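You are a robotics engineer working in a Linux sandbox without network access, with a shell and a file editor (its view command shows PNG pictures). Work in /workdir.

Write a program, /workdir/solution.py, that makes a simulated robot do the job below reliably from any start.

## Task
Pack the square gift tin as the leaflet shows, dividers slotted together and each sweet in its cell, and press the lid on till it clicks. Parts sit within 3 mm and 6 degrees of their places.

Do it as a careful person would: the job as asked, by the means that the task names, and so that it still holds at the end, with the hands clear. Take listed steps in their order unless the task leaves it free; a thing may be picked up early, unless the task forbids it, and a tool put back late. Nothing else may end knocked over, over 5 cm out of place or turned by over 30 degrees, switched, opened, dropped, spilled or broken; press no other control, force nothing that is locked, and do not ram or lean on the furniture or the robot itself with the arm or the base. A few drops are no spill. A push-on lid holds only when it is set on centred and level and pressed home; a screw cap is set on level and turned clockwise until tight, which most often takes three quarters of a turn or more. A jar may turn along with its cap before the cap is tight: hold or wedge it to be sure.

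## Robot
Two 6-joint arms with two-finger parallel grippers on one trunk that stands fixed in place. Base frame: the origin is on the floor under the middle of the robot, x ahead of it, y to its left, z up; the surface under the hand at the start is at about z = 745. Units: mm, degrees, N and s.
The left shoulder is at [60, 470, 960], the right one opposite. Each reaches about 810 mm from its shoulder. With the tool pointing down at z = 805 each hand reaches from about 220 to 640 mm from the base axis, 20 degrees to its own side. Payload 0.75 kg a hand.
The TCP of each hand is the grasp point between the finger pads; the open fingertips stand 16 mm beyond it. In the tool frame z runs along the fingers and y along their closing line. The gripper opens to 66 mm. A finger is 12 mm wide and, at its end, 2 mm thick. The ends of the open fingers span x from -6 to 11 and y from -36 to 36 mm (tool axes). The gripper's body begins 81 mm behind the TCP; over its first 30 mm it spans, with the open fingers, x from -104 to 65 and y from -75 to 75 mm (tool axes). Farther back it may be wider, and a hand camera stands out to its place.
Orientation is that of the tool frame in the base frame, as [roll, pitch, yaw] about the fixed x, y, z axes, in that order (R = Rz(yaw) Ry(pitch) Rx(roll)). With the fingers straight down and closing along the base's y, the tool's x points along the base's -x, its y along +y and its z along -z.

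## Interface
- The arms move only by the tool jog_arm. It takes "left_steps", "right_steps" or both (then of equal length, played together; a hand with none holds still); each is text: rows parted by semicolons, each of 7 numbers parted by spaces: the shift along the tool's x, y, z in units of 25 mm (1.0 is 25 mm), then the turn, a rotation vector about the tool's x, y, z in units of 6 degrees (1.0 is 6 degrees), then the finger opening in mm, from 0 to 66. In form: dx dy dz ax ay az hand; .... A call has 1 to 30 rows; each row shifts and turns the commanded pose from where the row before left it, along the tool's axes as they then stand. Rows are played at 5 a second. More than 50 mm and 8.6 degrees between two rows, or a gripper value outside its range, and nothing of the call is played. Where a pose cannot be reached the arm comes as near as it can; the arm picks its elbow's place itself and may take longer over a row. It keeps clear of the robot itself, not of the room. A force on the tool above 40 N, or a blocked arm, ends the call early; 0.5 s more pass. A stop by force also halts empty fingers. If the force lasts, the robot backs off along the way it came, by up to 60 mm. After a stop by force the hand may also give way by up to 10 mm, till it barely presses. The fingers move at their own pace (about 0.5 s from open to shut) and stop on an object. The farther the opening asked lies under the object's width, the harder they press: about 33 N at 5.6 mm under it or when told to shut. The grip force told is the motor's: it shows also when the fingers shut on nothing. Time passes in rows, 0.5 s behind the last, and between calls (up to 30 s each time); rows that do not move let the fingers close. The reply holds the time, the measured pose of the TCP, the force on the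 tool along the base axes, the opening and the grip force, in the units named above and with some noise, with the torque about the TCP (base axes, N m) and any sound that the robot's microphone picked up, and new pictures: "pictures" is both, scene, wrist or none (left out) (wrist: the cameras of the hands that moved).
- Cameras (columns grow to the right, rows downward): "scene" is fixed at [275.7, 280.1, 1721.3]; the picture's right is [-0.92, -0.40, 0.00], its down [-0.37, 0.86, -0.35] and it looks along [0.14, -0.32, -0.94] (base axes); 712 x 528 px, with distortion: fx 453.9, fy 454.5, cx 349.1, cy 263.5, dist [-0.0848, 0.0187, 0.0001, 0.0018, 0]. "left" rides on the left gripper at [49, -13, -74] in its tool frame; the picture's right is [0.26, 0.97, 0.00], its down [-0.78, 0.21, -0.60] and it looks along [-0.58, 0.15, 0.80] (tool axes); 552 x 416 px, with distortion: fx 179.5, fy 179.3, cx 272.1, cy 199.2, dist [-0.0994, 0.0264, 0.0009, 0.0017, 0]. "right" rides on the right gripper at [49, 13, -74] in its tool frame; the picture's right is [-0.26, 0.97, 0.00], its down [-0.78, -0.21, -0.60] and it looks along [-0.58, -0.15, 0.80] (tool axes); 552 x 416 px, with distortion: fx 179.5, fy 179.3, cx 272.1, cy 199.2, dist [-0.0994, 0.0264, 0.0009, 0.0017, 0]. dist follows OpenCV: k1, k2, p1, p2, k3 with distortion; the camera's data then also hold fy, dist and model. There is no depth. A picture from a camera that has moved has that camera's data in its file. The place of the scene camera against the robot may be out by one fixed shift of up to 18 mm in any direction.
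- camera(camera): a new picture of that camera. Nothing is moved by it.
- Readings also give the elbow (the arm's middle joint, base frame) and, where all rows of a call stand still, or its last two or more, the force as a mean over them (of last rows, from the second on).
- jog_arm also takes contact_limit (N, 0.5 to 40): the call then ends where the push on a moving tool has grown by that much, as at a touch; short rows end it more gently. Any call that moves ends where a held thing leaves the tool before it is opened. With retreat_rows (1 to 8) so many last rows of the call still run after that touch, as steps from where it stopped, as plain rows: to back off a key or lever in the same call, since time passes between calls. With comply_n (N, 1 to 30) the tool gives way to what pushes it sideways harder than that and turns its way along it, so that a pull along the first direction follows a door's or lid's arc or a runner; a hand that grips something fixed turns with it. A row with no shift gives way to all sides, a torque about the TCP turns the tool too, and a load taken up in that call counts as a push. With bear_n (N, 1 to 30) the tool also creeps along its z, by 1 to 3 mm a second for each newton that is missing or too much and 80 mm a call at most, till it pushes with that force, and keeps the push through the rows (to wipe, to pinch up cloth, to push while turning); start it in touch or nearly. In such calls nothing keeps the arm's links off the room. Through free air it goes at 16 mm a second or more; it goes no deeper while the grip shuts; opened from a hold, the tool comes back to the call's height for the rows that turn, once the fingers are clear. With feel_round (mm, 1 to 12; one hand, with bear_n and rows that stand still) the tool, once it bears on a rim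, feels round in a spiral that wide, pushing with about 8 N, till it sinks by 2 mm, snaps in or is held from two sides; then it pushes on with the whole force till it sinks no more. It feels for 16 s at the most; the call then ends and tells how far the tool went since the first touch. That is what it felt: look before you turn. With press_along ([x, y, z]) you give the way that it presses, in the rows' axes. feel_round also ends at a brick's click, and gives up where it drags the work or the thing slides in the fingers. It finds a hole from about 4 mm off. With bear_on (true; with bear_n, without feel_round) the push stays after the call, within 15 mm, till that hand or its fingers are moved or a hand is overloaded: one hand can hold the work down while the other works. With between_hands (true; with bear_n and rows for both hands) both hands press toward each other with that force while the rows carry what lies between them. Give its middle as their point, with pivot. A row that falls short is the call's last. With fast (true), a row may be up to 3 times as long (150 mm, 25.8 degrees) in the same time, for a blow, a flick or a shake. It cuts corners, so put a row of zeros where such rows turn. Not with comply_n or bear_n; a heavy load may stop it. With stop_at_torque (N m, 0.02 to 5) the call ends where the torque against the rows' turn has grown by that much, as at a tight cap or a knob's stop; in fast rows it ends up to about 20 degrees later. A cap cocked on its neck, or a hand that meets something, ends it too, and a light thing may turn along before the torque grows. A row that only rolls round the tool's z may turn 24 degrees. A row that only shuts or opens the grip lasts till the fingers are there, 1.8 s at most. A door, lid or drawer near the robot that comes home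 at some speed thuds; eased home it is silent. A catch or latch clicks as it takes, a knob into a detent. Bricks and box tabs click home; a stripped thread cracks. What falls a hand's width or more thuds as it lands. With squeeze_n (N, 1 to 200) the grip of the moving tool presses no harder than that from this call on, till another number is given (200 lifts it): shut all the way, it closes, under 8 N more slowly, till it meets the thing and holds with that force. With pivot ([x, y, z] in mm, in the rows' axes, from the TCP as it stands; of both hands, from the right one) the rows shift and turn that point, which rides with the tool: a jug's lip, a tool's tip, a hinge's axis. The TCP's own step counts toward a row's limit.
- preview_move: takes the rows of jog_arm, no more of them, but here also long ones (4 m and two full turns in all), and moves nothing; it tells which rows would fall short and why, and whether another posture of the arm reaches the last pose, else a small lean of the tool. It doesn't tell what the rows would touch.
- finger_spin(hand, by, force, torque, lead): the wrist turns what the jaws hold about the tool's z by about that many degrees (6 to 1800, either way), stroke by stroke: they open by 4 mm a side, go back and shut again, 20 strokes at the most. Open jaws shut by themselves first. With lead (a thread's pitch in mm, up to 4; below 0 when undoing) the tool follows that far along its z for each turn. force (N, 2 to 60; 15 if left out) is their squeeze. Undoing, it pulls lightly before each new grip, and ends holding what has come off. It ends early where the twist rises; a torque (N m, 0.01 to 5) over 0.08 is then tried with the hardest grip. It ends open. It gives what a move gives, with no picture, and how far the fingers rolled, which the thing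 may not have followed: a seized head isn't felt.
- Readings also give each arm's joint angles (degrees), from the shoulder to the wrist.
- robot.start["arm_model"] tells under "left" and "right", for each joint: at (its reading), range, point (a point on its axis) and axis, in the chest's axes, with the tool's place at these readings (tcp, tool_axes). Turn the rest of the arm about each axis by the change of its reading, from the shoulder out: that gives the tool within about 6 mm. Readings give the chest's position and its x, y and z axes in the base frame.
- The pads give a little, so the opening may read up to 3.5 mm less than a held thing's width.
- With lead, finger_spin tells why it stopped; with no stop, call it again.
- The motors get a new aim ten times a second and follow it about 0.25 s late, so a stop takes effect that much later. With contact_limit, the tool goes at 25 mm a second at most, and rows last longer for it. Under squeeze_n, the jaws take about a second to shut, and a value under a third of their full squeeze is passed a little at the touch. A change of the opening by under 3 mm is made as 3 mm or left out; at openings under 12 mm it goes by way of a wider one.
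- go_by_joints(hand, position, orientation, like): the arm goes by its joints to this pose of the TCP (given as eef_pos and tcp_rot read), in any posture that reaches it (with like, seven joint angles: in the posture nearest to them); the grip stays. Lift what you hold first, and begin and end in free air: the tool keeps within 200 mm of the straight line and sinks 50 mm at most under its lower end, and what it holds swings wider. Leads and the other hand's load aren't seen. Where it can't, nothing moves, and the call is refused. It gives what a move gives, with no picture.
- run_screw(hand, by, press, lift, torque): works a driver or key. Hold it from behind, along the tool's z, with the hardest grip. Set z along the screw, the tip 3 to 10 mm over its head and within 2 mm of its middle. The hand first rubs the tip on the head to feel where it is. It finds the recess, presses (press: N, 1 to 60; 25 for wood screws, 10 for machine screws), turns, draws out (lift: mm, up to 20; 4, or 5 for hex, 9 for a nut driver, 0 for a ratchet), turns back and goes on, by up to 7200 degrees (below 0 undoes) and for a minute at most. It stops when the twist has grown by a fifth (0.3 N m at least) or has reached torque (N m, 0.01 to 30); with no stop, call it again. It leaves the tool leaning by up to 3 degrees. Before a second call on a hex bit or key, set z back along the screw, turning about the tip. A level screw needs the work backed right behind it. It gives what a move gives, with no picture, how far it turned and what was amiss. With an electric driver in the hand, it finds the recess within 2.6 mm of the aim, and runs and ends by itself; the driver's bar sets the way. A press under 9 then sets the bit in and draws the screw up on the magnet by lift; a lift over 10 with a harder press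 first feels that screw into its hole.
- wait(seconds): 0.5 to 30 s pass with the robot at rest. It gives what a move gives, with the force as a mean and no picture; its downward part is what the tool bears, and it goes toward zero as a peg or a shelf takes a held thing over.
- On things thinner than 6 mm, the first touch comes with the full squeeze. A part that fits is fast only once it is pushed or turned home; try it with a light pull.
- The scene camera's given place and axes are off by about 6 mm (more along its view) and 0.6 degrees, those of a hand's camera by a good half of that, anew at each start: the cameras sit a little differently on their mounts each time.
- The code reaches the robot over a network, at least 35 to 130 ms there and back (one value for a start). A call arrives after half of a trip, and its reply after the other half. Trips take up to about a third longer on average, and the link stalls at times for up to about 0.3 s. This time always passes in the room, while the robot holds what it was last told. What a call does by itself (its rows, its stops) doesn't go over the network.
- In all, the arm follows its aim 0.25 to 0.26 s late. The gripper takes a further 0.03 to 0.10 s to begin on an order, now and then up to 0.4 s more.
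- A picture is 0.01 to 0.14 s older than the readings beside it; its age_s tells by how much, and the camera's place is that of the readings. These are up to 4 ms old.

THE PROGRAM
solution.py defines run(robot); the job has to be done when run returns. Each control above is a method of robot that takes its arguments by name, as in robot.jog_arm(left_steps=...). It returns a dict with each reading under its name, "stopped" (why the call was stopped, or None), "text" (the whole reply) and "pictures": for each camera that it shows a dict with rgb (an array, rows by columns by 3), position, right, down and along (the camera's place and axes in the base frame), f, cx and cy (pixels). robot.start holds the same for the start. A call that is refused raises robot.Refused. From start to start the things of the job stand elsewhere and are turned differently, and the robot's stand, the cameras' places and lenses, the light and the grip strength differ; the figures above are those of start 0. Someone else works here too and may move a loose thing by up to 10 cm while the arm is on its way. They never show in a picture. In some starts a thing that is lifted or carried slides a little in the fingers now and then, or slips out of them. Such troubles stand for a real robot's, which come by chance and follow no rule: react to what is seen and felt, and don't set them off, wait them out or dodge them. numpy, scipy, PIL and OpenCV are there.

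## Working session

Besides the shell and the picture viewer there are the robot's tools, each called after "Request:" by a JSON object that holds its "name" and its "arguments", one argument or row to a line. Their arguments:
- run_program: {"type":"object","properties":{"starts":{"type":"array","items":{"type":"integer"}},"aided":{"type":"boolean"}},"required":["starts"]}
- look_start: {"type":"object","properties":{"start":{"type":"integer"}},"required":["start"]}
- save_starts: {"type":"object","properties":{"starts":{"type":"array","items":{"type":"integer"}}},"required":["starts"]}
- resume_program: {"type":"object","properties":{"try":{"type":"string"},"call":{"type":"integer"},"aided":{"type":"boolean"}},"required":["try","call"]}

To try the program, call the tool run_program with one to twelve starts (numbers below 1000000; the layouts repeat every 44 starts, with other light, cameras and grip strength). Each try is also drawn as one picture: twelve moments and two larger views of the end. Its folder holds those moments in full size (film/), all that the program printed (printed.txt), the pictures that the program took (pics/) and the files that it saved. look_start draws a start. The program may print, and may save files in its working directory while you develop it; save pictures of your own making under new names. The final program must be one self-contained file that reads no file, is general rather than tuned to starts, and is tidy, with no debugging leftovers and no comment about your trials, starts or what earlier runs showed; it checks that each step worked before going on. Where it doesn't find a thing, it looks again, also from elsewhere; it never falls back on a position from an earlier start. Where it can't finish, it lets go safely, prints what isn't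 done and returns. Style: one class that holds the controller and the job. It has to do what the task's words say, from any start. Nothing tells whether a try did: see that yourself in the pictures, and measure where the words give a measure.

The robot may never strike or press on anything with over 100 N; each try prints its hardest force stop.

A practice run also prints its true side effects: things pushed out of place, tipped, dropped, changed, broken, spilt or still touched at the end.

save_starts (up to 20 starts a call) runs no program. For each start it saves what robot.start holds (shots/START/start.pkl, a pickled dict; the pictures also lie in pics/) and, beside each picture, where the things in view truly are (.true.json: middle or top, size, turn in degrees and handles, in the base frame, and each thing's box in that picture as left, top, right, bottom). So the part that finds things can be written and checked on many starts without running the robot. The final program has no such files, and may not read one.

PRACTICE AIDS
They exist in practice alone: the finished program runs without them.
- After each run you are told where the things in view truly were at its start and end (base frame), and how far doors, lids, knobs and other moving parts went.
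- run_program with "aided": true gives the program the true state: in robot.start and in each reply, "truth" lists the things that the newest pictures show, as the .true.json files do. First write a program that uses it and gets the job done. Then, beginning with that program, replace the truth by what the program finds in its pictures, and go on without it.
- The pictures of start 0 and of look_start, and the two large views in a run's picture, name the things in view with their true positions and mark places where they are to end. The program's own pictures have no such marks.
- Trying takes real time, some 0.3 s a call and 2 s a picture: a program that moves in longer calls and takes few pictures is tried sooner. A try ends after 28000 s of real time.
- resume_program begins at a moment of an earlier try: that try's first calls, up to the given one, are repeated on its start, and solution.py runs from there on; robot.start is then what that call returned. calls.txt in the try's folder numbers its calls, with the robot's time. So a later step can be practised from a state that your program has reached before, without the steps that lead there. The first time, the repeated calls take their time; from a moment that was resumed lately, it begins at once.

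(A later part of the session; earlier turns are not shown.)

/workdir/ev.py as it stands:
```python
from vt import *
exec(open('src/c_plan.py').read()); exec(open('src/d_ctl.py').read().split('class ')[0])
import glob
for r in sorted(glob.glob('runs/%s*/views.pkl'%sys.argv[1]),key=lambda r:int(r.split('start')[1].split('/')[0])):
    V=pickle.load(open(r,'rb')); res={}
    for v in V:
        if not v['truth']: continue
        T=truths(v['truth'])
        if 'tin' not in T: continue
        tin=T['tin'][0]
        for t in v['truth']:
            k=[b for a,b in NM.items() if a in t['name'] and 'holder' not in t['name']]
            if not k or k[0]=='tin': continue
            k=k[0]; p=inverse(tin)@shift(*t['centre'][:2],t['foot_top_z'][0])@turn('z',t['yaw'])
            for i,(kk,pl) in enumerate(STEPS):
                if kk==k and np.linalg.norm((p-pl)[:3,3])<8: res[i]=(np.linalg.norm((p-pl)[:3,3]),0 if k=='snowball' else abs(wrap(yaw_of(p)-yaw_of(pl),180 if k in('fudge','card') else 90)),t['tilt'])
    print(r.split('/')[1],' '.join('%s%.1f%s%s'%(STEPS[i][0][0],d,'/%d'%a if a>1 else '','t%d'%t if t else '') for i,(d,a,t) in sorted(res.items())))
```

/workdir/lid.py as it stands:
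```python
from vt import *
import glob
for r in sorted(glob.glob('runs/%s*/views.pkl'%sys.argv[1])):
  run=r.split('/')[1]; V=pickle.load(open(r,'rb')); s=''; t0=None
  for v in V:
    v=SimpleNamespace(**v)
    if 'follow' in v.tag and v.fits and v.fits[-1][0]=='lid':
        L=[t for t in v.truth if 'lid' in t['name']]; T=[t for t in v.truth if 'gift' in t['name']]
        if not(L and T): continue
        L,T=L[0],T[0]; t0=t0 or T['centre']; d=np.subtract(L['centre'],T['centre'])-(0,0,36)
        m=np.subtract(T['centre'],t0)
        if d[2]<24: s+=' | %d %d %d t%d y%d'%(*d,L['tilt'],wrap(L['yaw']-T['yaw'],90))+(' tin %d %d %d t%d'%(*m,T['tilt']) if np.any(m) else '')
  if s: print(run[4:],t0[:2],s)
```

Request:
{"name": "run_program", "arguments": {
  "starts": [12,13,22,23,25,27,28,29,30,31,44,45],
  "aided": true
}}

```text
start 12: the program ran to its end; ended at 1272 s after 714 calls; force stops 0; side effects: none; picture: runs/023_start12/film.png
truly, at the start (base frame, mm): square gift tin middle [526.0, 68.0, 772.0], turned -143.0 degrees; card divider middle [403.0, 377.0, 767.0], turned -88.0 degrees; card divider middle [443.0, 379.0, 767.0], turned -88.0 degrees; card divider middle [483.0, 380.0, 767.0], turned -88.0 degrees; card divider middle [523.0, 382.0, 767.0], turned -88.0 degrees; pecan fudge square middle [430.0, -149.0, 762.0], turned -102.0 degrees; pecan fudge square middle [486.0, -246.0, 762.0], turned -95.0 degrees; pecan fudge square middle [558.0, -160.0, 762.0], turned -88.0 degrees; pecan fudge square middle [548.0, -280.0, 762.0], turned -102.0 degrees; snowball cookie middle [425.0, -209.0, 765.0], turned -95.0 degrees; snowball cookie middle [492.0, -182.0, 765.0], turned -88.0 degrees; snowball cookie middle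 [553.0, -220.0, 765.0], turned -102.0 degrees; snowball cookie middle [614.0, -257.0, 765.0], turned -95.0 degrees; blondie square middle [420.0, -269.0, 758.0], turned -88.0 degrees; blondie square middle [619.0, -193.0, 758.0], turned -102.0 degrees; square tin lid middle [707.0, 372.0, 767.0], turned 78.0 degrees
truly, at the end (base frame, mm): square gift tin middle [410.0, 26.0, 772.0], turned -178.0 degrees; square tin lid middle [410.0, 26.0, 808.0], turned 2.0 degrees; divider holder middle [462.0, 380.0, 753.0], turned -88.0 degrees; green gumdrop middle [462.0, 606.0, 770.0], turned -90.0 degrees; red gumdrop middle [522.0, 606.0, 770.0], turned -90.0 degrees; lollipop middle [582.0, 612.0, 781.0], turned -90.0 degrees; yellow gumdrop middle [492.0, 654.0, 770.0], turned -90.0 degrees; oblong serving dish middle [521.0, -217.0, 750.0], turned -95.0 degrees; candy board middle [562.0, 630.0, 754.0], turned -90.0 degrees; lollipop middle [647.0, 612.0, 781.0], turned -90.0 degrees; peppermint stick middle [614.0, 655.0, 768.0], turned -90.0 degrees; green tree cookie middle [502.0, 750.0, 788.0], turned -90.0 degrees; green tree cookie middle [552.0, 750.0, 788.0], turned -90.0 degrees
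The tin is packed and its lid has clicked.
calls 714 sim 1272 real 1374

start 13: the program ran to its end; ended at 1267 s after 673 calls; force stops 0; side effects: none; picture: runs/023_start13/film.png
truly, at the start (base frame, mm): square gift tin middle [405.0, 129.0, 772.0], turned -32.0 degrees; card divider middle [287.0, 413.0, 767.0], turned -96.0 degrees; card divider middle [327.0, 409.0, 767.0], turned -96.0 degrees; card divider middle [366.0, 405.0, 767.0], turned -96.0 degrees; card divider middle [406.0, 400.0, 767.0], turned -96.0 degrees; pecan fudge square middle [380.0, -76.0, 762.0], turned -120.0 degrees; pecan fudge square middle [404.0, -185.0, 762.0], turned -113.0 degrees; pecan fudge square middle [498.0, -125.0, 762.0], turned -106.0 degrees; pecan fudge square middle [452.0, -236.0, 762.0], turned -120.0 degrees; snowball cookie middle [357.0, -131.0, 765.0], turned -113.0 degrees; snowball cookie middle [428.0, -126.0, 765.0], turned -106.0 degrees; snowball cookie middle [475.0, -180.0, 765.0], turned -120.0 degrees; snowball cookie middle [522.0, -234.0, 765.0], turned -113.0 degrees; blondie square middle [334.0, -186.0, 758.0], turned -106.0 degrees; blondie square middle [546.0, -175.0, 758.0], turned -120.0 degrees; square tin lid middle [564.0, 390.0, 767.0], turned -83.0 degrees
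truly, at the end (base frame, mm): square gift tin middle [321.0, 99.0, 772.0], turned -1.0 degrees; square tin lid middle [321.0, 99.0, 808.0], turned -91.0 degrees; divider holder middle [347.0, 407.0, 753.0], turned -96.0 degrees; green gumdrop middle [362.0, 656.0, 770.0], turned -90.0 degrees; lollipop middle [482.0, 662.0, 781.0], turned -90.0 degrees; red gumdrop middle [422.0, 656.0, 770.0], turned -90.0 degrees; lollipop middle [547.0, 662.0, 781.0], turned -90.0 degrees; yellow gumdrop middle [392.0, 704.0, 770.0], turned -90.0 degrees; candy board middle [462.0, 680.0, 754.0], turned -90.0 degrees; oblong serving dish middle [445.0, -168.0, 750.0], turned -113.0 degrees; peppermint stick middle [514.0, 705.0, 768.0], turned -90.0 degrees
The tin is packed and its lid has clicked.
calls 673 sim 1267 real 1344

start 22: the program ran to its end; ended at 1181 s after 658 calls; force stops 0; side effects: none; picture: runs/023_start22/film.png
truly, at the start (base frame, mm): square gift tin middle [518.0, -16.0, 772.0], turned -5.0 degrees; card divider middle [284.0, 259.0, 767.0], turned -96.0 degrees; card divider middle [324.0, 255.0, 767.0], turned -96.0 degrees; card divider middle [364.0, 251.0, 767.0], turned -96.0 degrees; card divider middle [404.0, 247.0, 767.0], turned -96.0 degrees; pecan fudge square middle [421.0, -192.0, 762.0], turned -105.0 degrees; pecan fudge square middle [471.0, -292.0, 762.0], turned -98.0 degrees; pecan fudge square middle [548.0, -211.0, 762.0], turned -91.0 degrees; pecan fudge square middle [531.0, -329.0, 762.0], turned -105.0 degrees; snowball cookie middle [413.0, -252.0, 765.0], turned -98.0 degrees; snowball cookie middle [481.0, -229.0, 765.0], turned -91.0 degrees; snowball cookie middle [539.0, -270.0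, 765.0], turned -105.0 degrees; snowball cookie middle [598.0, -311.0, 765.0], turned -98.0 degrees; blondie square middle [404.0, -311.0, 758.0], turned -91.0 degrees; blondie square middle [607.0, -247.0, 758.0], turned -105.0 degrees; square tin lid middle [558.0, 235.0, 767.0], turned -87.0 degrees
truly, at the end (base frame, mm): square gift tin middle [335.0, 6.0, 772.0], turned 1.0 degrees; square tin lid middle [335.0, 6.0, 808.0], turned -89.0 degrees; green gumdrop middle [362.0, 506.0, 770.0], turned -90.0 degrees; lollipop middle [482.0, 512.0, 781.0], turned -90.0 degrees; red gumdrop middle [422.0, 506.0, 770.0], turned -90.0 degrees; yellow gumdrop middle [392.0, 554.0, 770.0], turned -90.0 degrees; candy board middle [462.0, 530.0, 754.0], turned -90.0 degrees; lollipop middle [547.0, 512.0, 781.0], turned -90.0 degrees; divider holder middle [344.0, 253.0, 753.0], turned -96.0 degrees; peppermint stick middle [514.0, 555.0, 768.0], turned -90.0 degrees; green tree cookie middle [402.0, 650.0, 788.0], turned -90.0 degrees; green tree cookie middle [452.0, 650.0, 788.0], turned -90.0 degrees; oblong serving dish middle [508.0, -265.0, 750.0], turned -98.0 degrees; white tree cookie middle [502.0, 650.0, 796.0], turned -90.0 degrees; short slotted holder middle [477.0, 650.0, 753.0], turned -90.0 degrees; white tree cookie middle [552.0, 650.0, 796.0], turned -90.0 degrees
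#68 the tin is not where it was
The tin is packed and its lid has clicked.
calls 658 sim 1180 real 1262

start 23: the program ran to its end; ended at 1493 s after 860 calls; force stops 0; side effects: none; picture: runs/023_start23/film.png
truly, at the start (base frame, mm): square gift tin middle [472.0, -8.0, 772.0], turned -101.0 degrees; card divider middle [312.0, 241.0, 767.0], turned -98.0 degrees; card divider middle [351.0, 235.0, 767.0], turned -98.0 degrees; card divider middle [391.0, 230.0, 767.0], turned -98.0 degrees; card divider middle [431.0, 225.0, 767.0], turned -98.0 degrees; pecan fudge square middle [411.0, -180.0, 762.0], turned -107.0 degrees; pecan fudge square middle [457.0, -282.0, 762.0], turned -100.0 degrees; pecan fudge square middle [537.0, -203.0, 762.0], turned -93.0 degrees; pecan fudge square middle [515.0, -321.0, 762.0], turned -107.0 degrees; snowball cookie middle [400.0, -239.0, 765.0], turned -100.0 degrees; snowball cookie middle [469.0, -219.0, 765.0], turned -93.0 degrees; snowball cookie middle [526.0, -262.0, 765.0], turned -107.0 degrees; snowball cookie middle [583.0, -305.0, 765.0], turned -100.0 degrees; blondie square middle [389.0, -298.0, 758.0], turned -93.0 degrees; blondie square middle [595.0, -242.0, 758.0], turned -107.0 degrees; square tin lid middle [570.0, 216.0, 767.0], turned -88.0 degrees
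truly, at the end (base frame, mm): square gift tin middle [341.0, -20.0, 772.0], turned -91.0 degrees; square tin lid middle [341.0, -20.0, 808.0], turned -91.0 degrees; green gumdrop middle [362.0, 506.0, 770.0], turned -90.0 degrees; lollipop middle [482.0, 512.0, 781.0], turned -90.0 degrees; red gumdrop middle [422.0, 506.0, 770.0], turned -90.0 degrees; yellow gumdrop middle [392.0, 554.0, 770.0], turned -90.0 degrees; lollipop middle [547.0, 512.0, 781.0], turned -90.0 degrees; candy board middle [462.0, 530.0, 754.0], turned -90.0 degrees; peppermint stick middle [514.0, 555.0, 768.0], turned -90.0 degrees; divider holder middle [370.0, 233.0, 753.0], turned -98.0 degrees; green tree cookie middle [402.0, 650.0, 788.0], turned -90.0 degrees; green tree cookie middle [452.0, 650.0, 788.0], turned -90.0 degrees; oblong serving dish middle [495.0, -256.0, 750.0], turned -100.0 degrees; white tree cookie middle [502.0, 650.0, 796.0], turned -90.0 degrees; short slotted holder middle [477.0, 650.0, 753.0], turned -90.0 degrees; white tree cookie middle [552.0, 650.0, 796.0], turned -90.0 degrees
#68 the tin is not where it was
The tin is packed and its lid has clicked.
calls 860 sim 1493 real 1520

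start 25: the program ran to its end; ended at 1193 s after 648 calls; force stops 0; side effects: none; picture: runs/023_start25/film.png
truly, at the start (base frame, mm): square gift tin middle [431.0, -28.0, 772.0], turned -72.0 degrees; card divider middle [302.0, 208.0, 767.0], turned -85.0 degrees; card divider middle [342.0, 212.0, 767.0], turned -85.0 degrees; card divider middle [382.0, 215.0, 767.0], turned -85.0 degrees; card divider middle [422.0, 218.0, 767.0], turned -85.0 degrees; pecan fudge square middle [363.0, -288.0, 762.0], turned -75.0 degrees; pecan fudge square middle [457.0, -349.0, 762.0], turned -68.0 degrees; pecan fudge square middle [482.0, -240.0, 762.0], turned -61.0 degrees; pecan fudge square middle [527.0, -352.0, 762.0], turned -75.0 degrees; snowball cookie middle [385.0, -343.0, 765.0], turned -68.0 degrees; snowball cookie middle [433.0, -290.0, 765.0], turned -61.0 degrees; snowball cookie middle [504.0, -296.0, 765.0], turned -75.0 degrees; snowball cookie middle [576.0, -302.0, 765.0], turned -68.0 degrees; blondie square middle [408.0, -399.0, 758.0], turned -61.0 degrees; blondie square middle [552.0, -243.0, 758.0], turned -75.0 degrees; square tin lid middle [565.0, 249.0, 767.0], turned -95.0 degrees
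truly, at the end (base frame, mm): square gift tin middle [331.0, -3.0, 772.0], turned -91.0 degrees; square tin lid middle [331.0, -3.0, 808.0], turned -91.0 degrees; green gumdrop middle [362.0, 506.0, 770.0], turned -90.0 degrees; lollipop middle [482.0, 512.0, 781.0], turned -90.0 degrees; red gumdrop middle [422.0, 506.0, 770.0], turned -90.0 degrees; yellow gumdrop middle [392.0, 554.0, 770.0], turned -90.0 degrees; lollipop middle [547.0, 512.0, 781.0], turned -90.0 degrees; candy board middle [462.0, 530.0, 754.0], turned -90.0 degrees; peppermint stick middle [514.0, 555.0, 768.0], turned -90.0 degrees; oblong serving dish middle [475.0, -308.0, 750.0], turned -68.0 degrees; green tree cookie middle [402.0, 650.0, 788.0], turned -90.0 degrees; divider holder middle [362.0, 213.0, 753.0], turned -86.0 degrees; green tree cookie middle [452.0, 650.0, 788.0], turned -90.0 degrees; white tree cookie middle [502.0, 650.0, 796.0], turned -90.0 degrees; short slotted holder middle [477.0, 650.0, 753.0], turned -90.0 degrees; white tree cookie middle [552.0, 650.0, 796.0], turned -90.0 degrees
#31 the right camera cannot measure the tin
The tin is packed and its lid has clicked.
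calls 648 sim 1193 real 1278

start 27: the program ran to its end; ended at 1263 s after 728 calls; force stops 0; side effects: none; picture: runs/023_start27/film.png
truly, at the start (base frame, mm): square gift tin middle [582.0, -52.0, 772.0], turned -153.0 degrees; card divider middle [365.0, 239.0, 767.0], turned -88.0 degrees; card divider middle [405.0, 241.0, 767.0], turned -88.0 degrees; card divider middle [445.0, 242.0, 767.0], turned -88.0 degrees; card divider middle [485.0, 243.0, 767.0], turned -88.0 degrees; pecan fudge square middle [381.0, -239.0, 762.0], turned -106.0 degrees; pecan fudge square middle [429.0, -340.0, 762.0], turned -99.0 degrees; pecan fudge square middle [507.0, -259.0, 762.0], turned -92.0 degrees; pecan fudge square middle [488.0, -378.0, 762.0], turned -106.0 degrees; snowball cookie middle [371.0, -298.0, 765.0], turned -99.0 degrees; snowball cookie middle [439.0, -277.0, 765.0], turned -92.0 degrees; snowball cookie middle [498.0, -318.0, 765.0], turned -106.0 degrees; snowball cookie middle [556.0, -360.0, 765.0], turned -99.0 degrees; blondie square middle [362.0, -358.0, 758.0], turned -92.0 degrees; blondie square middle [566.0, -297.0, 758.0], turned -106.0 degrees; square tin lid middle [647.0, 265.0, 767.0], turned -88.0 degrees
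truly, at the end (base frame, mm): square gift tin middle [378.0, 21.0, 772.0], turned 179.0 degrees; square tin lid middle [378.0, 21.0, 808.0], turned -91.0 degrees; green gumdrop middle [412.0, 506.0, 770.0], turned -90.0 degrees; red gumdrop middle [472.0, 506.0, 770.0], turned -90.0 degrees; yellow gumdrop middle [442.0, 554.0, 770.0], turned -90.0 degrees; lollipop middle [532.0, 512.0, 781.0], turned -90.0 degrees; oblong serving dish middle [466.0, -313.0, 750.0], turned -99.0 degrees; candy board middle [512.0, 530.0, 754.0], turned -90.0 degrees; divider holder middle [425.0, 241.0, 753.0], turned -88.0 degrees; lollipop middle [597.0, 512.0, 781.0], turned -90.0 degrees; green tree cookie middle [452.0, 650.0, 788.0], turned -90.0 degrees; peppermint stick middle [564.0, 555.0, 768.0], turned -90.0 degrees; green tree cookie middle [502.0, 650.0, 788.0], turned -90.0 degrees; white tree cookie middle [552.0, 650.0, 796.0], turned -90.0 degrees; short slotted holder middle [527.0, 650.0, 753.0], turned -90.0 degrees; white tree cookie middle [602.0, 650.0, 796.0], turned -90.0 degrees
The tin is packed and its lid has clicked.
calls 728 sim 1263 real 1356

start 28: the program ran to its end; ended at 1285 s after 672 calls; force stops 0; side effects: none; picture: runs/023_start28/film.png
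truly, at the start (base frame, mm): square gift tin middle [520.0, 26.0, 772.0], turned -43.0 degrees; card divider middle [339.0, 315.0, 767.0], turned -85.0 degrees; card divider middle [379.0, 318.0, 767.0], turned -85.0 degrees; card divider middle [419.0, 322.0, 767.0], turned -85.0 degrees; card divider middle [459.0, 326.0, 767.0], turned -85.0 degrees; pecan fudge square middle [427.0, -172.0, 762.0], turned -100.0 degrees; pecan fudge square middle [486.0, -267.0, 762.0], turned -93.0 degrees; pecan fudge square middle [555.0, -179.0, 762.0], turned -86.0 degrees; pecan fudge square middle [548.0, -299.0, 762.0], turned -100.0 degrees; snowball cookie middle [424.0, -232.0, 765.0], turned -93.0 degrees; snowball cookie middle [490.0, -204.0, 765.0], turned -86.0 degrees; snowball cookie middle [552.0, -239.0, 765.0], turned -100.0 degrees; snowball cookie middle [614.0, -274.0, 765.0], turned -93.0 degrees; blondie square middle [421.0, -292.0, 758.0], turned -86.0 degrees; blondie square middle [617.0, -211.0, 758.0], turned -100.0 degrees; square tin lid middle [603.0, 283.0, 767.0], turned -92.0 degrees
truly, at the end (base frame, mm): square gift tin middle [386.0, 11.0, 772.0], turned 1.0 degrees; square tin lid middle [386.0, 11.0, 808.0], turned -89.0 degrees; green gumdrop middle [412.0, 556.0, 770.0], turned -90.0 degrees; divider holder middle [398.0, 320.0, 753.0], turned -85.0 degrees; red gumdrop middle [472.0, 556.0, 770.0], turned -90.0 degrees; lollipop middle [532.0, 562.0, 781.0], turned -90.0 degrees; yellow gumdrop middle [442.0, 604.0, 770.0], turned -90.0 degrees; candy board middle [512.0, 580.0, 754.0], turned -90.0 degrees; lollipop middle [597.0, 562.0, 781.0], turned -90.0 degrees; peppermint stick middle [564.0, 605.0, 768.0], turned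 -90.0 degrees; oblong serving dish middle [520.0, -237.0, 750.0], turned -93.0 degrees; green tree cookie middle [452.0, 700.0, 788.0], turned -90.0 degrees; green tree cookie middle [502.0, 700.0, 788.0], turned -90.0 degrees; white tree cookie middle [552.0, 700.0, 796.0], turned -90.0 degrees; short slotted holder middle [527.0, 700.0, 753.0], turned -90.0 degrees; white tree cookie middle [602.0, 700.0, 796.0], turned -90.0 degrees
The tin is packed and its lid has clicked.
calls 672 sim 1285 real 1345

start 29: the program ran to its end; ended at 1044 s after 574 calls; force stops 0; side effects: none; picture: runs/023_start29/film.png
truly, at the start (base frame, mm): square gift tin middle [416.0, 98.0, 772.0], turned -106.0 degrees; card divider middle [321.0, 365.0, 767.0], turned -80.0 degrees; card divider middle [360.0, 373.0, 767.0], turned -80.0 degrees; card divider middle [400.0, 380.0, 767.0], turned -80.0 degrees; card divider middle [439.0, 387.0, 767.0], turned -80.0 degrees; pecan fudge square middle [327.0, -207.0, 762.0], turned -73.0 degrees; pecan fudge square middle [423.0, -265.0, 762.0], turned -66.0 degrees; pecan fudge square middle [444.0, -155.0, 762.0], turned -59.0 degrees; pecan fudge square middle [493.0, -265.0, 762.0], turned -73.0 degrees; snowball cookie middle [351.0, -262.0, 765.0], turned -66.0 degrees; snowball cookie middle [397.0, -207.0, 765.0], turned -59.0 degrees; snowball cookie middle [468.0, -210.0, 765.0], turned -73.0 degrees; snowball cookie middle [540.0, -213.0, 765.0], turned -66.0 degrees; blondie square middle [376.0, -317.0, 758.0], turned -59.0 degrees; blondie square middle [514.0, -155.0, 758.0], turned -73.0 degrees; square tin lid middle [713.0, 378.0, 767.0], turned 62.0 degrees
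truly, at the end (base frame, mm): square gift tin middle [335.0, 17.0, 772.0], turned -89.0 degrees; square tin lid middle [335.0, 17.0, 808.0], turned 1.0 degrees; divider holder middle [380.0, 376.0, 753.0], turned -80.0 degrees; green gumdrop middle [362.0, 606.0, 770.0], turned -90.0 degrees; lollipop middle [482.0, 612.0, 781.0], turned -90.0 degrees; red gumdrop middle [422.0, 606.0, 770.0], turned -90.0 degrees; yellow gumdrop middle [392.0, 654.0, 770.0], turned -90.0 degrees; lollipop middle [547.0, 612.0, 781.0], turned -90.0 degrees; oblong serving dish middle [439.0, -223.0, 750.0], turned -66.0 degrees; candy board middle [462.0, 630.0, 754.0], turned -90.0 degrees; peppermint stick middle [514.0, 655.0, 768.0], turned -90.0 degrees; green tree cookie middle [402.0, 750.0, 788.0], turned -90.0 degrees; green tree cookie middle [452.0, 750.0, 788.0], turned -90.0 degrees; white tree cookie middle [502.0, 750.0, 796.0], turned -90.0 degrees; short slotted holder middle [477.0, 750.0, 753.0], turned -90.0 degrees; white tree cookie middle [552.0, 750.0, 796.0], turned -90.0 degrees
The tin is packed and its lid has clicked.
calls 574 sim 1044 real 1148

start 30: the program ran to its end; ended at 1243 s after 702 calls; force stops 0; side effects: none; picture: runs/023_start30/film.png
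truly, at the start (base frame, mm): square gift tin middle [540.0, -2.0, 772.0], turned 168.0 degrees; card divider middle [344.0, 253.0, 767.0], turned -82.0 degrees; card divider middle [383.0, 258.0, 767.0], turned -82.0 degrees; card divider middle [423.0, 264.0, 767.0], turned -82.0 degrees; card divider middle [463.0, 270.0, 767.0], turned -82.0 degrees; pecan fudge square middle [391.0, -256.0, 762.0], turned -82.0 degrees; pecan fudge square middle [476.0, -328.0, 762.0], turned -75.0 degrees; pecan fudge square middle [514.0, -223.0, 762.0], turned -68.0 degrees; pecan fudge square middle [546.0, -339.0, 762.0], turned -82.0 degrees; snowball cookie middle [406.0, -314.0, 765.0], turned -75.0 degrees; snowball cookie middle [460.0, -266.0, 765.0], turned -68.0 degrees; snowball cookie middle [530.0, -281.0, 765.0], turned -82.0 degrees; snowball cookie middle [600.0, -295.0, 765.0], turned -75.0 degrees; blondie square middle [422.0, -372.0, 758.0], turned -68.0 degrees; blondie square middle [583.0, -233.0, 758.0], turned -82.0 degrees; square tin lid middle [596.0, 265.0, 767.0], turned -90.0 degrees
truly, at the end (base frame, mm): square gift tin middle [373.0, 17.0, 772.0], turned 180.0 degrees; square tin lid middle [373.0, 17.0, 808.0], turned -90.0 degrees; green gumdrop middle [412.0, 556.0, 770.0], turned -90.0 degrees; red gumdrop middle [472.0, 556.0, 770.0], turned -90.0 degrees; lollipop middle [532.0, 562.0, 781.0], turned -90.0 degrees; yellow gumdrop middle [442.0, 604.0, 770.0], turned -90.0 degrees; divider holder middle [402.0, 261.0, 753.0], turned -82.0 degrees; oblong serving dish middle [499.0, -289.0, 750.0], turned -75.0 degrees; candy board middle [512.0, 580.0, 754.0], turned -90.0 degrees; lollipop middle [597.0, 562.0, 781.0],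 turned -90.0 degrees; peppermint stick middle [564.0, 605.0, 768.0], turned -90.0 degrees; green tree cookie middle [452.0, 700.0, 788.0], turned -90.0 degrees; green tree cookie middle [502.0, 700.0, 788.0], turned -90.0 degrees; white tree cookie middle [552.0, 700.0, 796.0], turned -90.0 degrees; short slotted holder middle [527.0, 700.0, 753.0], turned -90.0 degrees; white tree cookie middle [602.0, 700.0, 796.0], turned -90.0 degrees
The tin is packed and its lid has clicked.
calls 702 sim 1243 real 1321

start 31: the program ran to its end; ended at 1107 s after 628 calls; force stops 0; side effects: none; picture: runs/023_start31/film.png
truly, at the start (base frame, mm): square gift tin middle [435.0, 14.0, 772.0], turned 100.0 degrees; card divider middle [304.0, 270.0, 767.0], turned -108.0 degrees; card divider middle [342.0, 258.0, 767.0], turned -108.0 degrees; card divider middle [380.0, 246.0, 767.0], turned -108.0 degrees; card divider middle [419.0, 234.0, 767.0], turned -108.0 degrees; pecan fudge square middle [366.0, -200.0, 762.0], turned -92.0 degrees; pecan fudge square middle [438.0, -286.0, 762.0], turned -85.0 degrees; pecan fudge square middle [493.0, -189.0, 762.0], turned -78.0 degrees; pecan fudge square middle [504.0, -308.0, 762.0], turned -92.0 degrees; snowball cookie middle [371.0, -260.0, 765.0], turned -85.0 degrees; snowball cookie middle [432.0, -223.0, 765.0], turned -78.0 degrees; snowball cookie middle [499.0, -249.0, 765.0], turned -92.0 degrees; snowball cookie middle [565.0, -275.0, 765.0], turned -85.0 degrees; blondie square middle [377.0, -320.0, 758.0], turned -78.0 degrees; blondie square middle [560.0, -211.0, 758.0], turned -92.0 degrees; square tin lid middle [571.0, 259.0, 767.0], turned -91.0 degrees
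truly, at the end (base frame, mm): square gift tin middle [332.0, -1.0, 772.0], turned 90.0 degrees; square tin lid middle [332.0, -1.0, 808.0], turned -90.0 degrees; green gumdrop middle [362.0, 556.0, 770.0], turned -90.0 degrees; lollipop middle [482.0, 562.0, 781.0], turned -90.0 degrees; red gumdrop middle [422.0, 556.0, 770.0], turned -90.0 degrees; yellow gumdrop middle [392.0, 604.0, 770.0], turned -90.0 degrees; lollipop middle [547.0, 562.0, 781.0], turned -90.0 degrees; divider holder middle [359.0, 253.0, 753.0], turned -108.0 degrees; candy board middle [462.0, 580.0, 754.0], turned -90.0 degrees; peppermint stick middle [514.0, 605.0, 768.0], turned -90.0 degrees; oblong serving dish middle [467.0, -252.0, 750.0], turned -85.0 degrees; green tree cookie middle [402.0, 700.0, 788.0], turned -90.0 degrees; green tree cookie middle [452.0, 700.0, 788.0], turned -90.0 degrees; white tree cookie middle [502.0, 700.0, 796.0], turned -90.0 degrees; short slotted holder middle [477.0, 700.0, 753.0], turned -90.0 degrees; white tree cookie middle [552.0, 700.0, 796.0], turned -90.0 degrees
The tin is packed and its lid has clicked.
calls 628 sim 1107 real 1200

start 44: the program ran to its end; ended at 1227 s after 691 calls; force stops 0; side effects: none; picture: runs/023_start44/film.png
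truly, at the start (base frame, mm): square gift tin middle [523.0, 2.0, 772.0], turned -34.0 degrees; card divider middle [297.0, 256.0, 767.0], turned -70.0 degrees; card divider middle [334.0, 270.0, 767.0], turned -70.0 degrees; card divider middle [372.0, 284.0, 767.0], turned -70.0 degrees; card divider middle [410.0, 298.0, 767.0], turned -70.0 degrees; pecan fudge square middle [360.0, -211.0, 762.0], turned -101.0 degrees; pecan fudge square middle [417.0, -307.0, 762.0], turned -94.0 degrees; pecan fudge square middle [488.0, -220.0, 762.0], turned -87.0 degrees; pecan fudge square middle [479.0, -340.0, 762.0], turned -101.0 degrees; snowball cookie middle [355.0, -270.0, 765.0], turned -94.0 degrees; snowball cookie middle [422.0, -243.0, 765.0], turned -87.0 degrees; snowball cookie middle [483.0, -280.0, 765.0], turned -101.0 degrees; snowball cookie middle [544.0, -317.0, 765.0], turned -94.0 degrees; blondie square middle [351.0, -330.0, 758.0], turned -87.0 degrees; blondie square middle [549.0, -253.0, 758.0], turned -101.0 degrees; square tin lid middle [564.0, 267.0, 767.0], turned -93.0 degrees
truly, at the end (base frame, mm): square gift tin middle [341.0, 8.0, 772.0], turned -1.0 degrees; square tin lid middle [341.0, 8.0, 808.0], turned -91.0 degrees; green gumdrop middle [362.0, 556.0, 770.0], turned -90.0 degrees; lollipop middle [482.0, 562.0, 781.0], turned -90.0 degrees; red gumdrop middle [422.0, 556.0, 770.0], turned -90.0 degrees; yellow gumdrop middle [392.0, 604.0, 770.0], turned -90.0 degrees; divider holder middle [354.0, 277.0, 753.0], turned -70.0 degrees; lollipop middle [547.0, 562.0, 781.0], turned -90.0 degrees; candy board middle [462.0, 580.0, 754.0], turned -90.0 degrees; oblong serving dish middle [451.0, -278.0, 750.0],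 turned -94.0 degrees; peppermint stick middle [514.0, 605.0, 768.0], turned -90.0 degrees; green tree cookie middle [402.0, 700.0, 788.0], turned -90.0 degrees; green tree cookie middle [452.0, 700.0, 788.0], turned -90.0 degrees; white tree cookie middle [502.0, 700.0, 796.0], turned -90.0 degrees; short slotted holder middle [477.0, 700.0, 753.0], turned -90.0 degrees; white tree cookie middle [552.0, 700.0, 796.0], turned -90.0 degrees
#214 the card is not where it was
#231 the card is not where it was
The tin is packed and its lid has clicked.
calls 691 sim 1227 real 1334

start 45: the program ran to its end; ended at 1457 s after 846 calls; force stops 0; side effects: none; picture: runs/023_start45/film.png
truly, at the start (base frame, mm): 
truly, at the end (base frame, mm): square gift tin middle [344.0, -17.0, 772.0], turned -92.0 degrees; square tin lid middle [344.0, -17.0, 808.0], turned -92.0 degrees; green gumdrop middle [362.0, 506.0, 770.0], turned -90.0 degrees; lollipop middle [482.0, 512.0, 781.0], turned -90.0 degrees; red gumdrop middle [422.0, 506.0, 770.0], turned -90.0 degrees; yellow gumdrop middle [392.0, 554.0, 770.0], turned -90.0 degrees; lollipop middle [547.0, 512.0, 781.0], turned -90.0 degrees; candy board middle [462.0, 530.0, 754.0], turned -90.0 degrees; oblong serving dish middle [451.0, -313.0, 750.0], turned -68.0 degrees; peppermint stick middle [514.0, 555.0, 768.0], turned -90.0 degrees; green tree cookie middle [402.0, 650.0, 788.0], turned -90.0 degrees; divider holder middle [349.0, 214.0, 753.0], turned -94.0 degrees; green tree cookie middle [452.0, 650.0, 788.0], turned -90.0 degrees; white tree cookie middle [502.0, 650.0, 796.0], turned -90.0 degrees; short slotted holder middle [477.0, 650.0, 753.0], turned -90.0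 degrees; white tree cookie middle [552.0, 650.0, 796.0], turned -90.0 degrees
#366 the right arm stopped: stopped in row 7 (right hand): the held thing left the tool
The tin is packed and its lid has clicked.
calls 846 sim 1457 real 1477
```

```bash
cd /workdir && ls && python ev.py 023 && python lid.py 023
```

```text
__pycache__
build.sh
cal1.pkl
cal1.py
cal2.pkl
cal2.py
cal3.pkl
cal3.py
cal4.py
cal5.pkl
cal5.py
cal6.py
ct.py
dv.py
ed.py
ev.py
exp
fr.py
fr2.py
fr3.py
fr4.py
hist.py
hist2.py
lay.py
lg.sh
lid.py
mont.py
pics
pl.py
rs.sh
runs
rv.py
sh.py
shots
solution.py
src
start0
sv.py
t1.py
t10.py
t11.py
t12.py
t13.py
t14.py
t15.py
t16.py
t17.py
t18.py
t19.py
t2.py
t20.py
t21.py
t22.py
t23.py
t24.py
t3.py
t4.py
t5.py
t6.py
t7.py
t8.py
t9.py
tr.sh
v
vt.py
zv.py
023_start12 c0.1 c1.0 c1.0t180 c0.1t180 b2.0 b1.4 f2.7 f1.3 f1.1 f1.3 s0.9 s0.9 s1.0 s1.5 l1.5
023_start13 c0.5 c1.5 c1.1t176 c1.1t180 b1.0 b0.0 f1.9 f2.2 f1.3 f0.1 s2.2 s2.0 s1.0 s1.4 l1.5
023_start22 c1.1 c0.5 c0.5t180 c0.5t180 b1.4 b0.0 f1.4 f2.1 f2.8 f1.3 s0.0 s2.2 s1.4 s1.4 l2.1
023_start23 c0.5 c0.5 c0.5t180 c0.5t177 b4.2 b0.0 f0.9 f1.4 f1.0 f1.0/2 s1.0 s1.0 s1.4 s2.2 l1.5
023_start25 c1.1 c0.5 c0.5t176 c1.1t180 b0.0 b1.0 f0.1 f1.3 f1.4 f1.5 s1.0 s1.0 s1.0 s1.0 l1.5
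023_start27 c1.1 c0.5 c0.5t180 c0.5t180 b0.0 b0.0/1 f1.1 f1.4 f1.3 f1.1 s0.0 s1.0 s0.0 s1.4 l1.5
023_start28 c0.5 c0.5 c0.5t180 c0.5t179 b1.4 b0.0/2 f2.2/1 f1.5 f1.9 f1.3 s1.0 s1.0 s1.4 s1.0 l2.1
023_start29 c0.5 c0.5 c0.5t180 c1.1t177 b1.0 b1.0/2 f2.3 f1.3 f1.4 f1.9 s1.0 s1.0 s1.0 s0.0 l1.5
023_start30 c1.0 c1.0 c1.4t179 c0.0t179 b1.0 b1.0 f1.0 f1.0 f1.0 f1.0 s1.0 s0.0 s1.0 s1.0 l2.1
023_start31 c1.0 c1.4 c0.0t180 c1.0t180 b0.0 b0.0 f1.0 f1.4 f1.4 f1.0 s1.0 s1.0 s1.0 s1.0 l1.8
023_start44 c0.5 c0.5 c1.1t176 c0.5/2t180 b1.4 b0.0 f2.2 f1.0 f1.0 f1.1 s0.0 s1.0 s1.0 s1.0 l1.8
023_start45 c0.1 c1.0 c0.1t180 c0.1t180 b0.0 b1.0 f1.3 f1.3 f2.1 f1.0 s1.5 s1.0 s0.9 s2.1 l1.5
start12 [410.0, 27.0]  | -1 -2 22 t0 y0 | 0 0 1 t0 y0 tin -1 0 0 t0
start13 [321.0, 99.0]  | 1 0 22 t0 y0 | 0 0 1 t0 y0
start22 [335.0, 6.0]  | 0 1 21 t0 y0 | 1 -1 1 t0 y0
start23 [340.0, -18.0]  | -1 -1 19 t0 y0 | 0 0 1 t0 y0 tin 0 -1 0 t0
start25 [331.0, -3.0]  | -2 1 22 t0 y0 | 0 0 1 t0 y0
start27 [378.0, 21.0]  | -2 0 21 t0 y-1 | 0 0 1 t0 y0
start28 [385.0, 12.0]  | 0 2 21 t0 y0 | 1 -1 1 t0 y0
start29 [335.0, 17.0]  | 0 2 22 t0 y0 | 0 0 1 t0 y0
start30 [372.0, 17.0]  | 1 -1 22 t0 y0 | 1 1 1 t0 y0
start31 [333.0, -2.0]  | -2 -1 22 t0 y0 | 0 -1 1 t0 y0
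start44 [342.0, 8.0]  | 0 0 19 t0 y0 | 1 0 2 t0 y0 tin -1 0 0 t0
start45 [343.0, -15.0]  | -1 -1 12 t1 y0 | 0 0 2 t0 y0 tin 1 -2 0 t0
```

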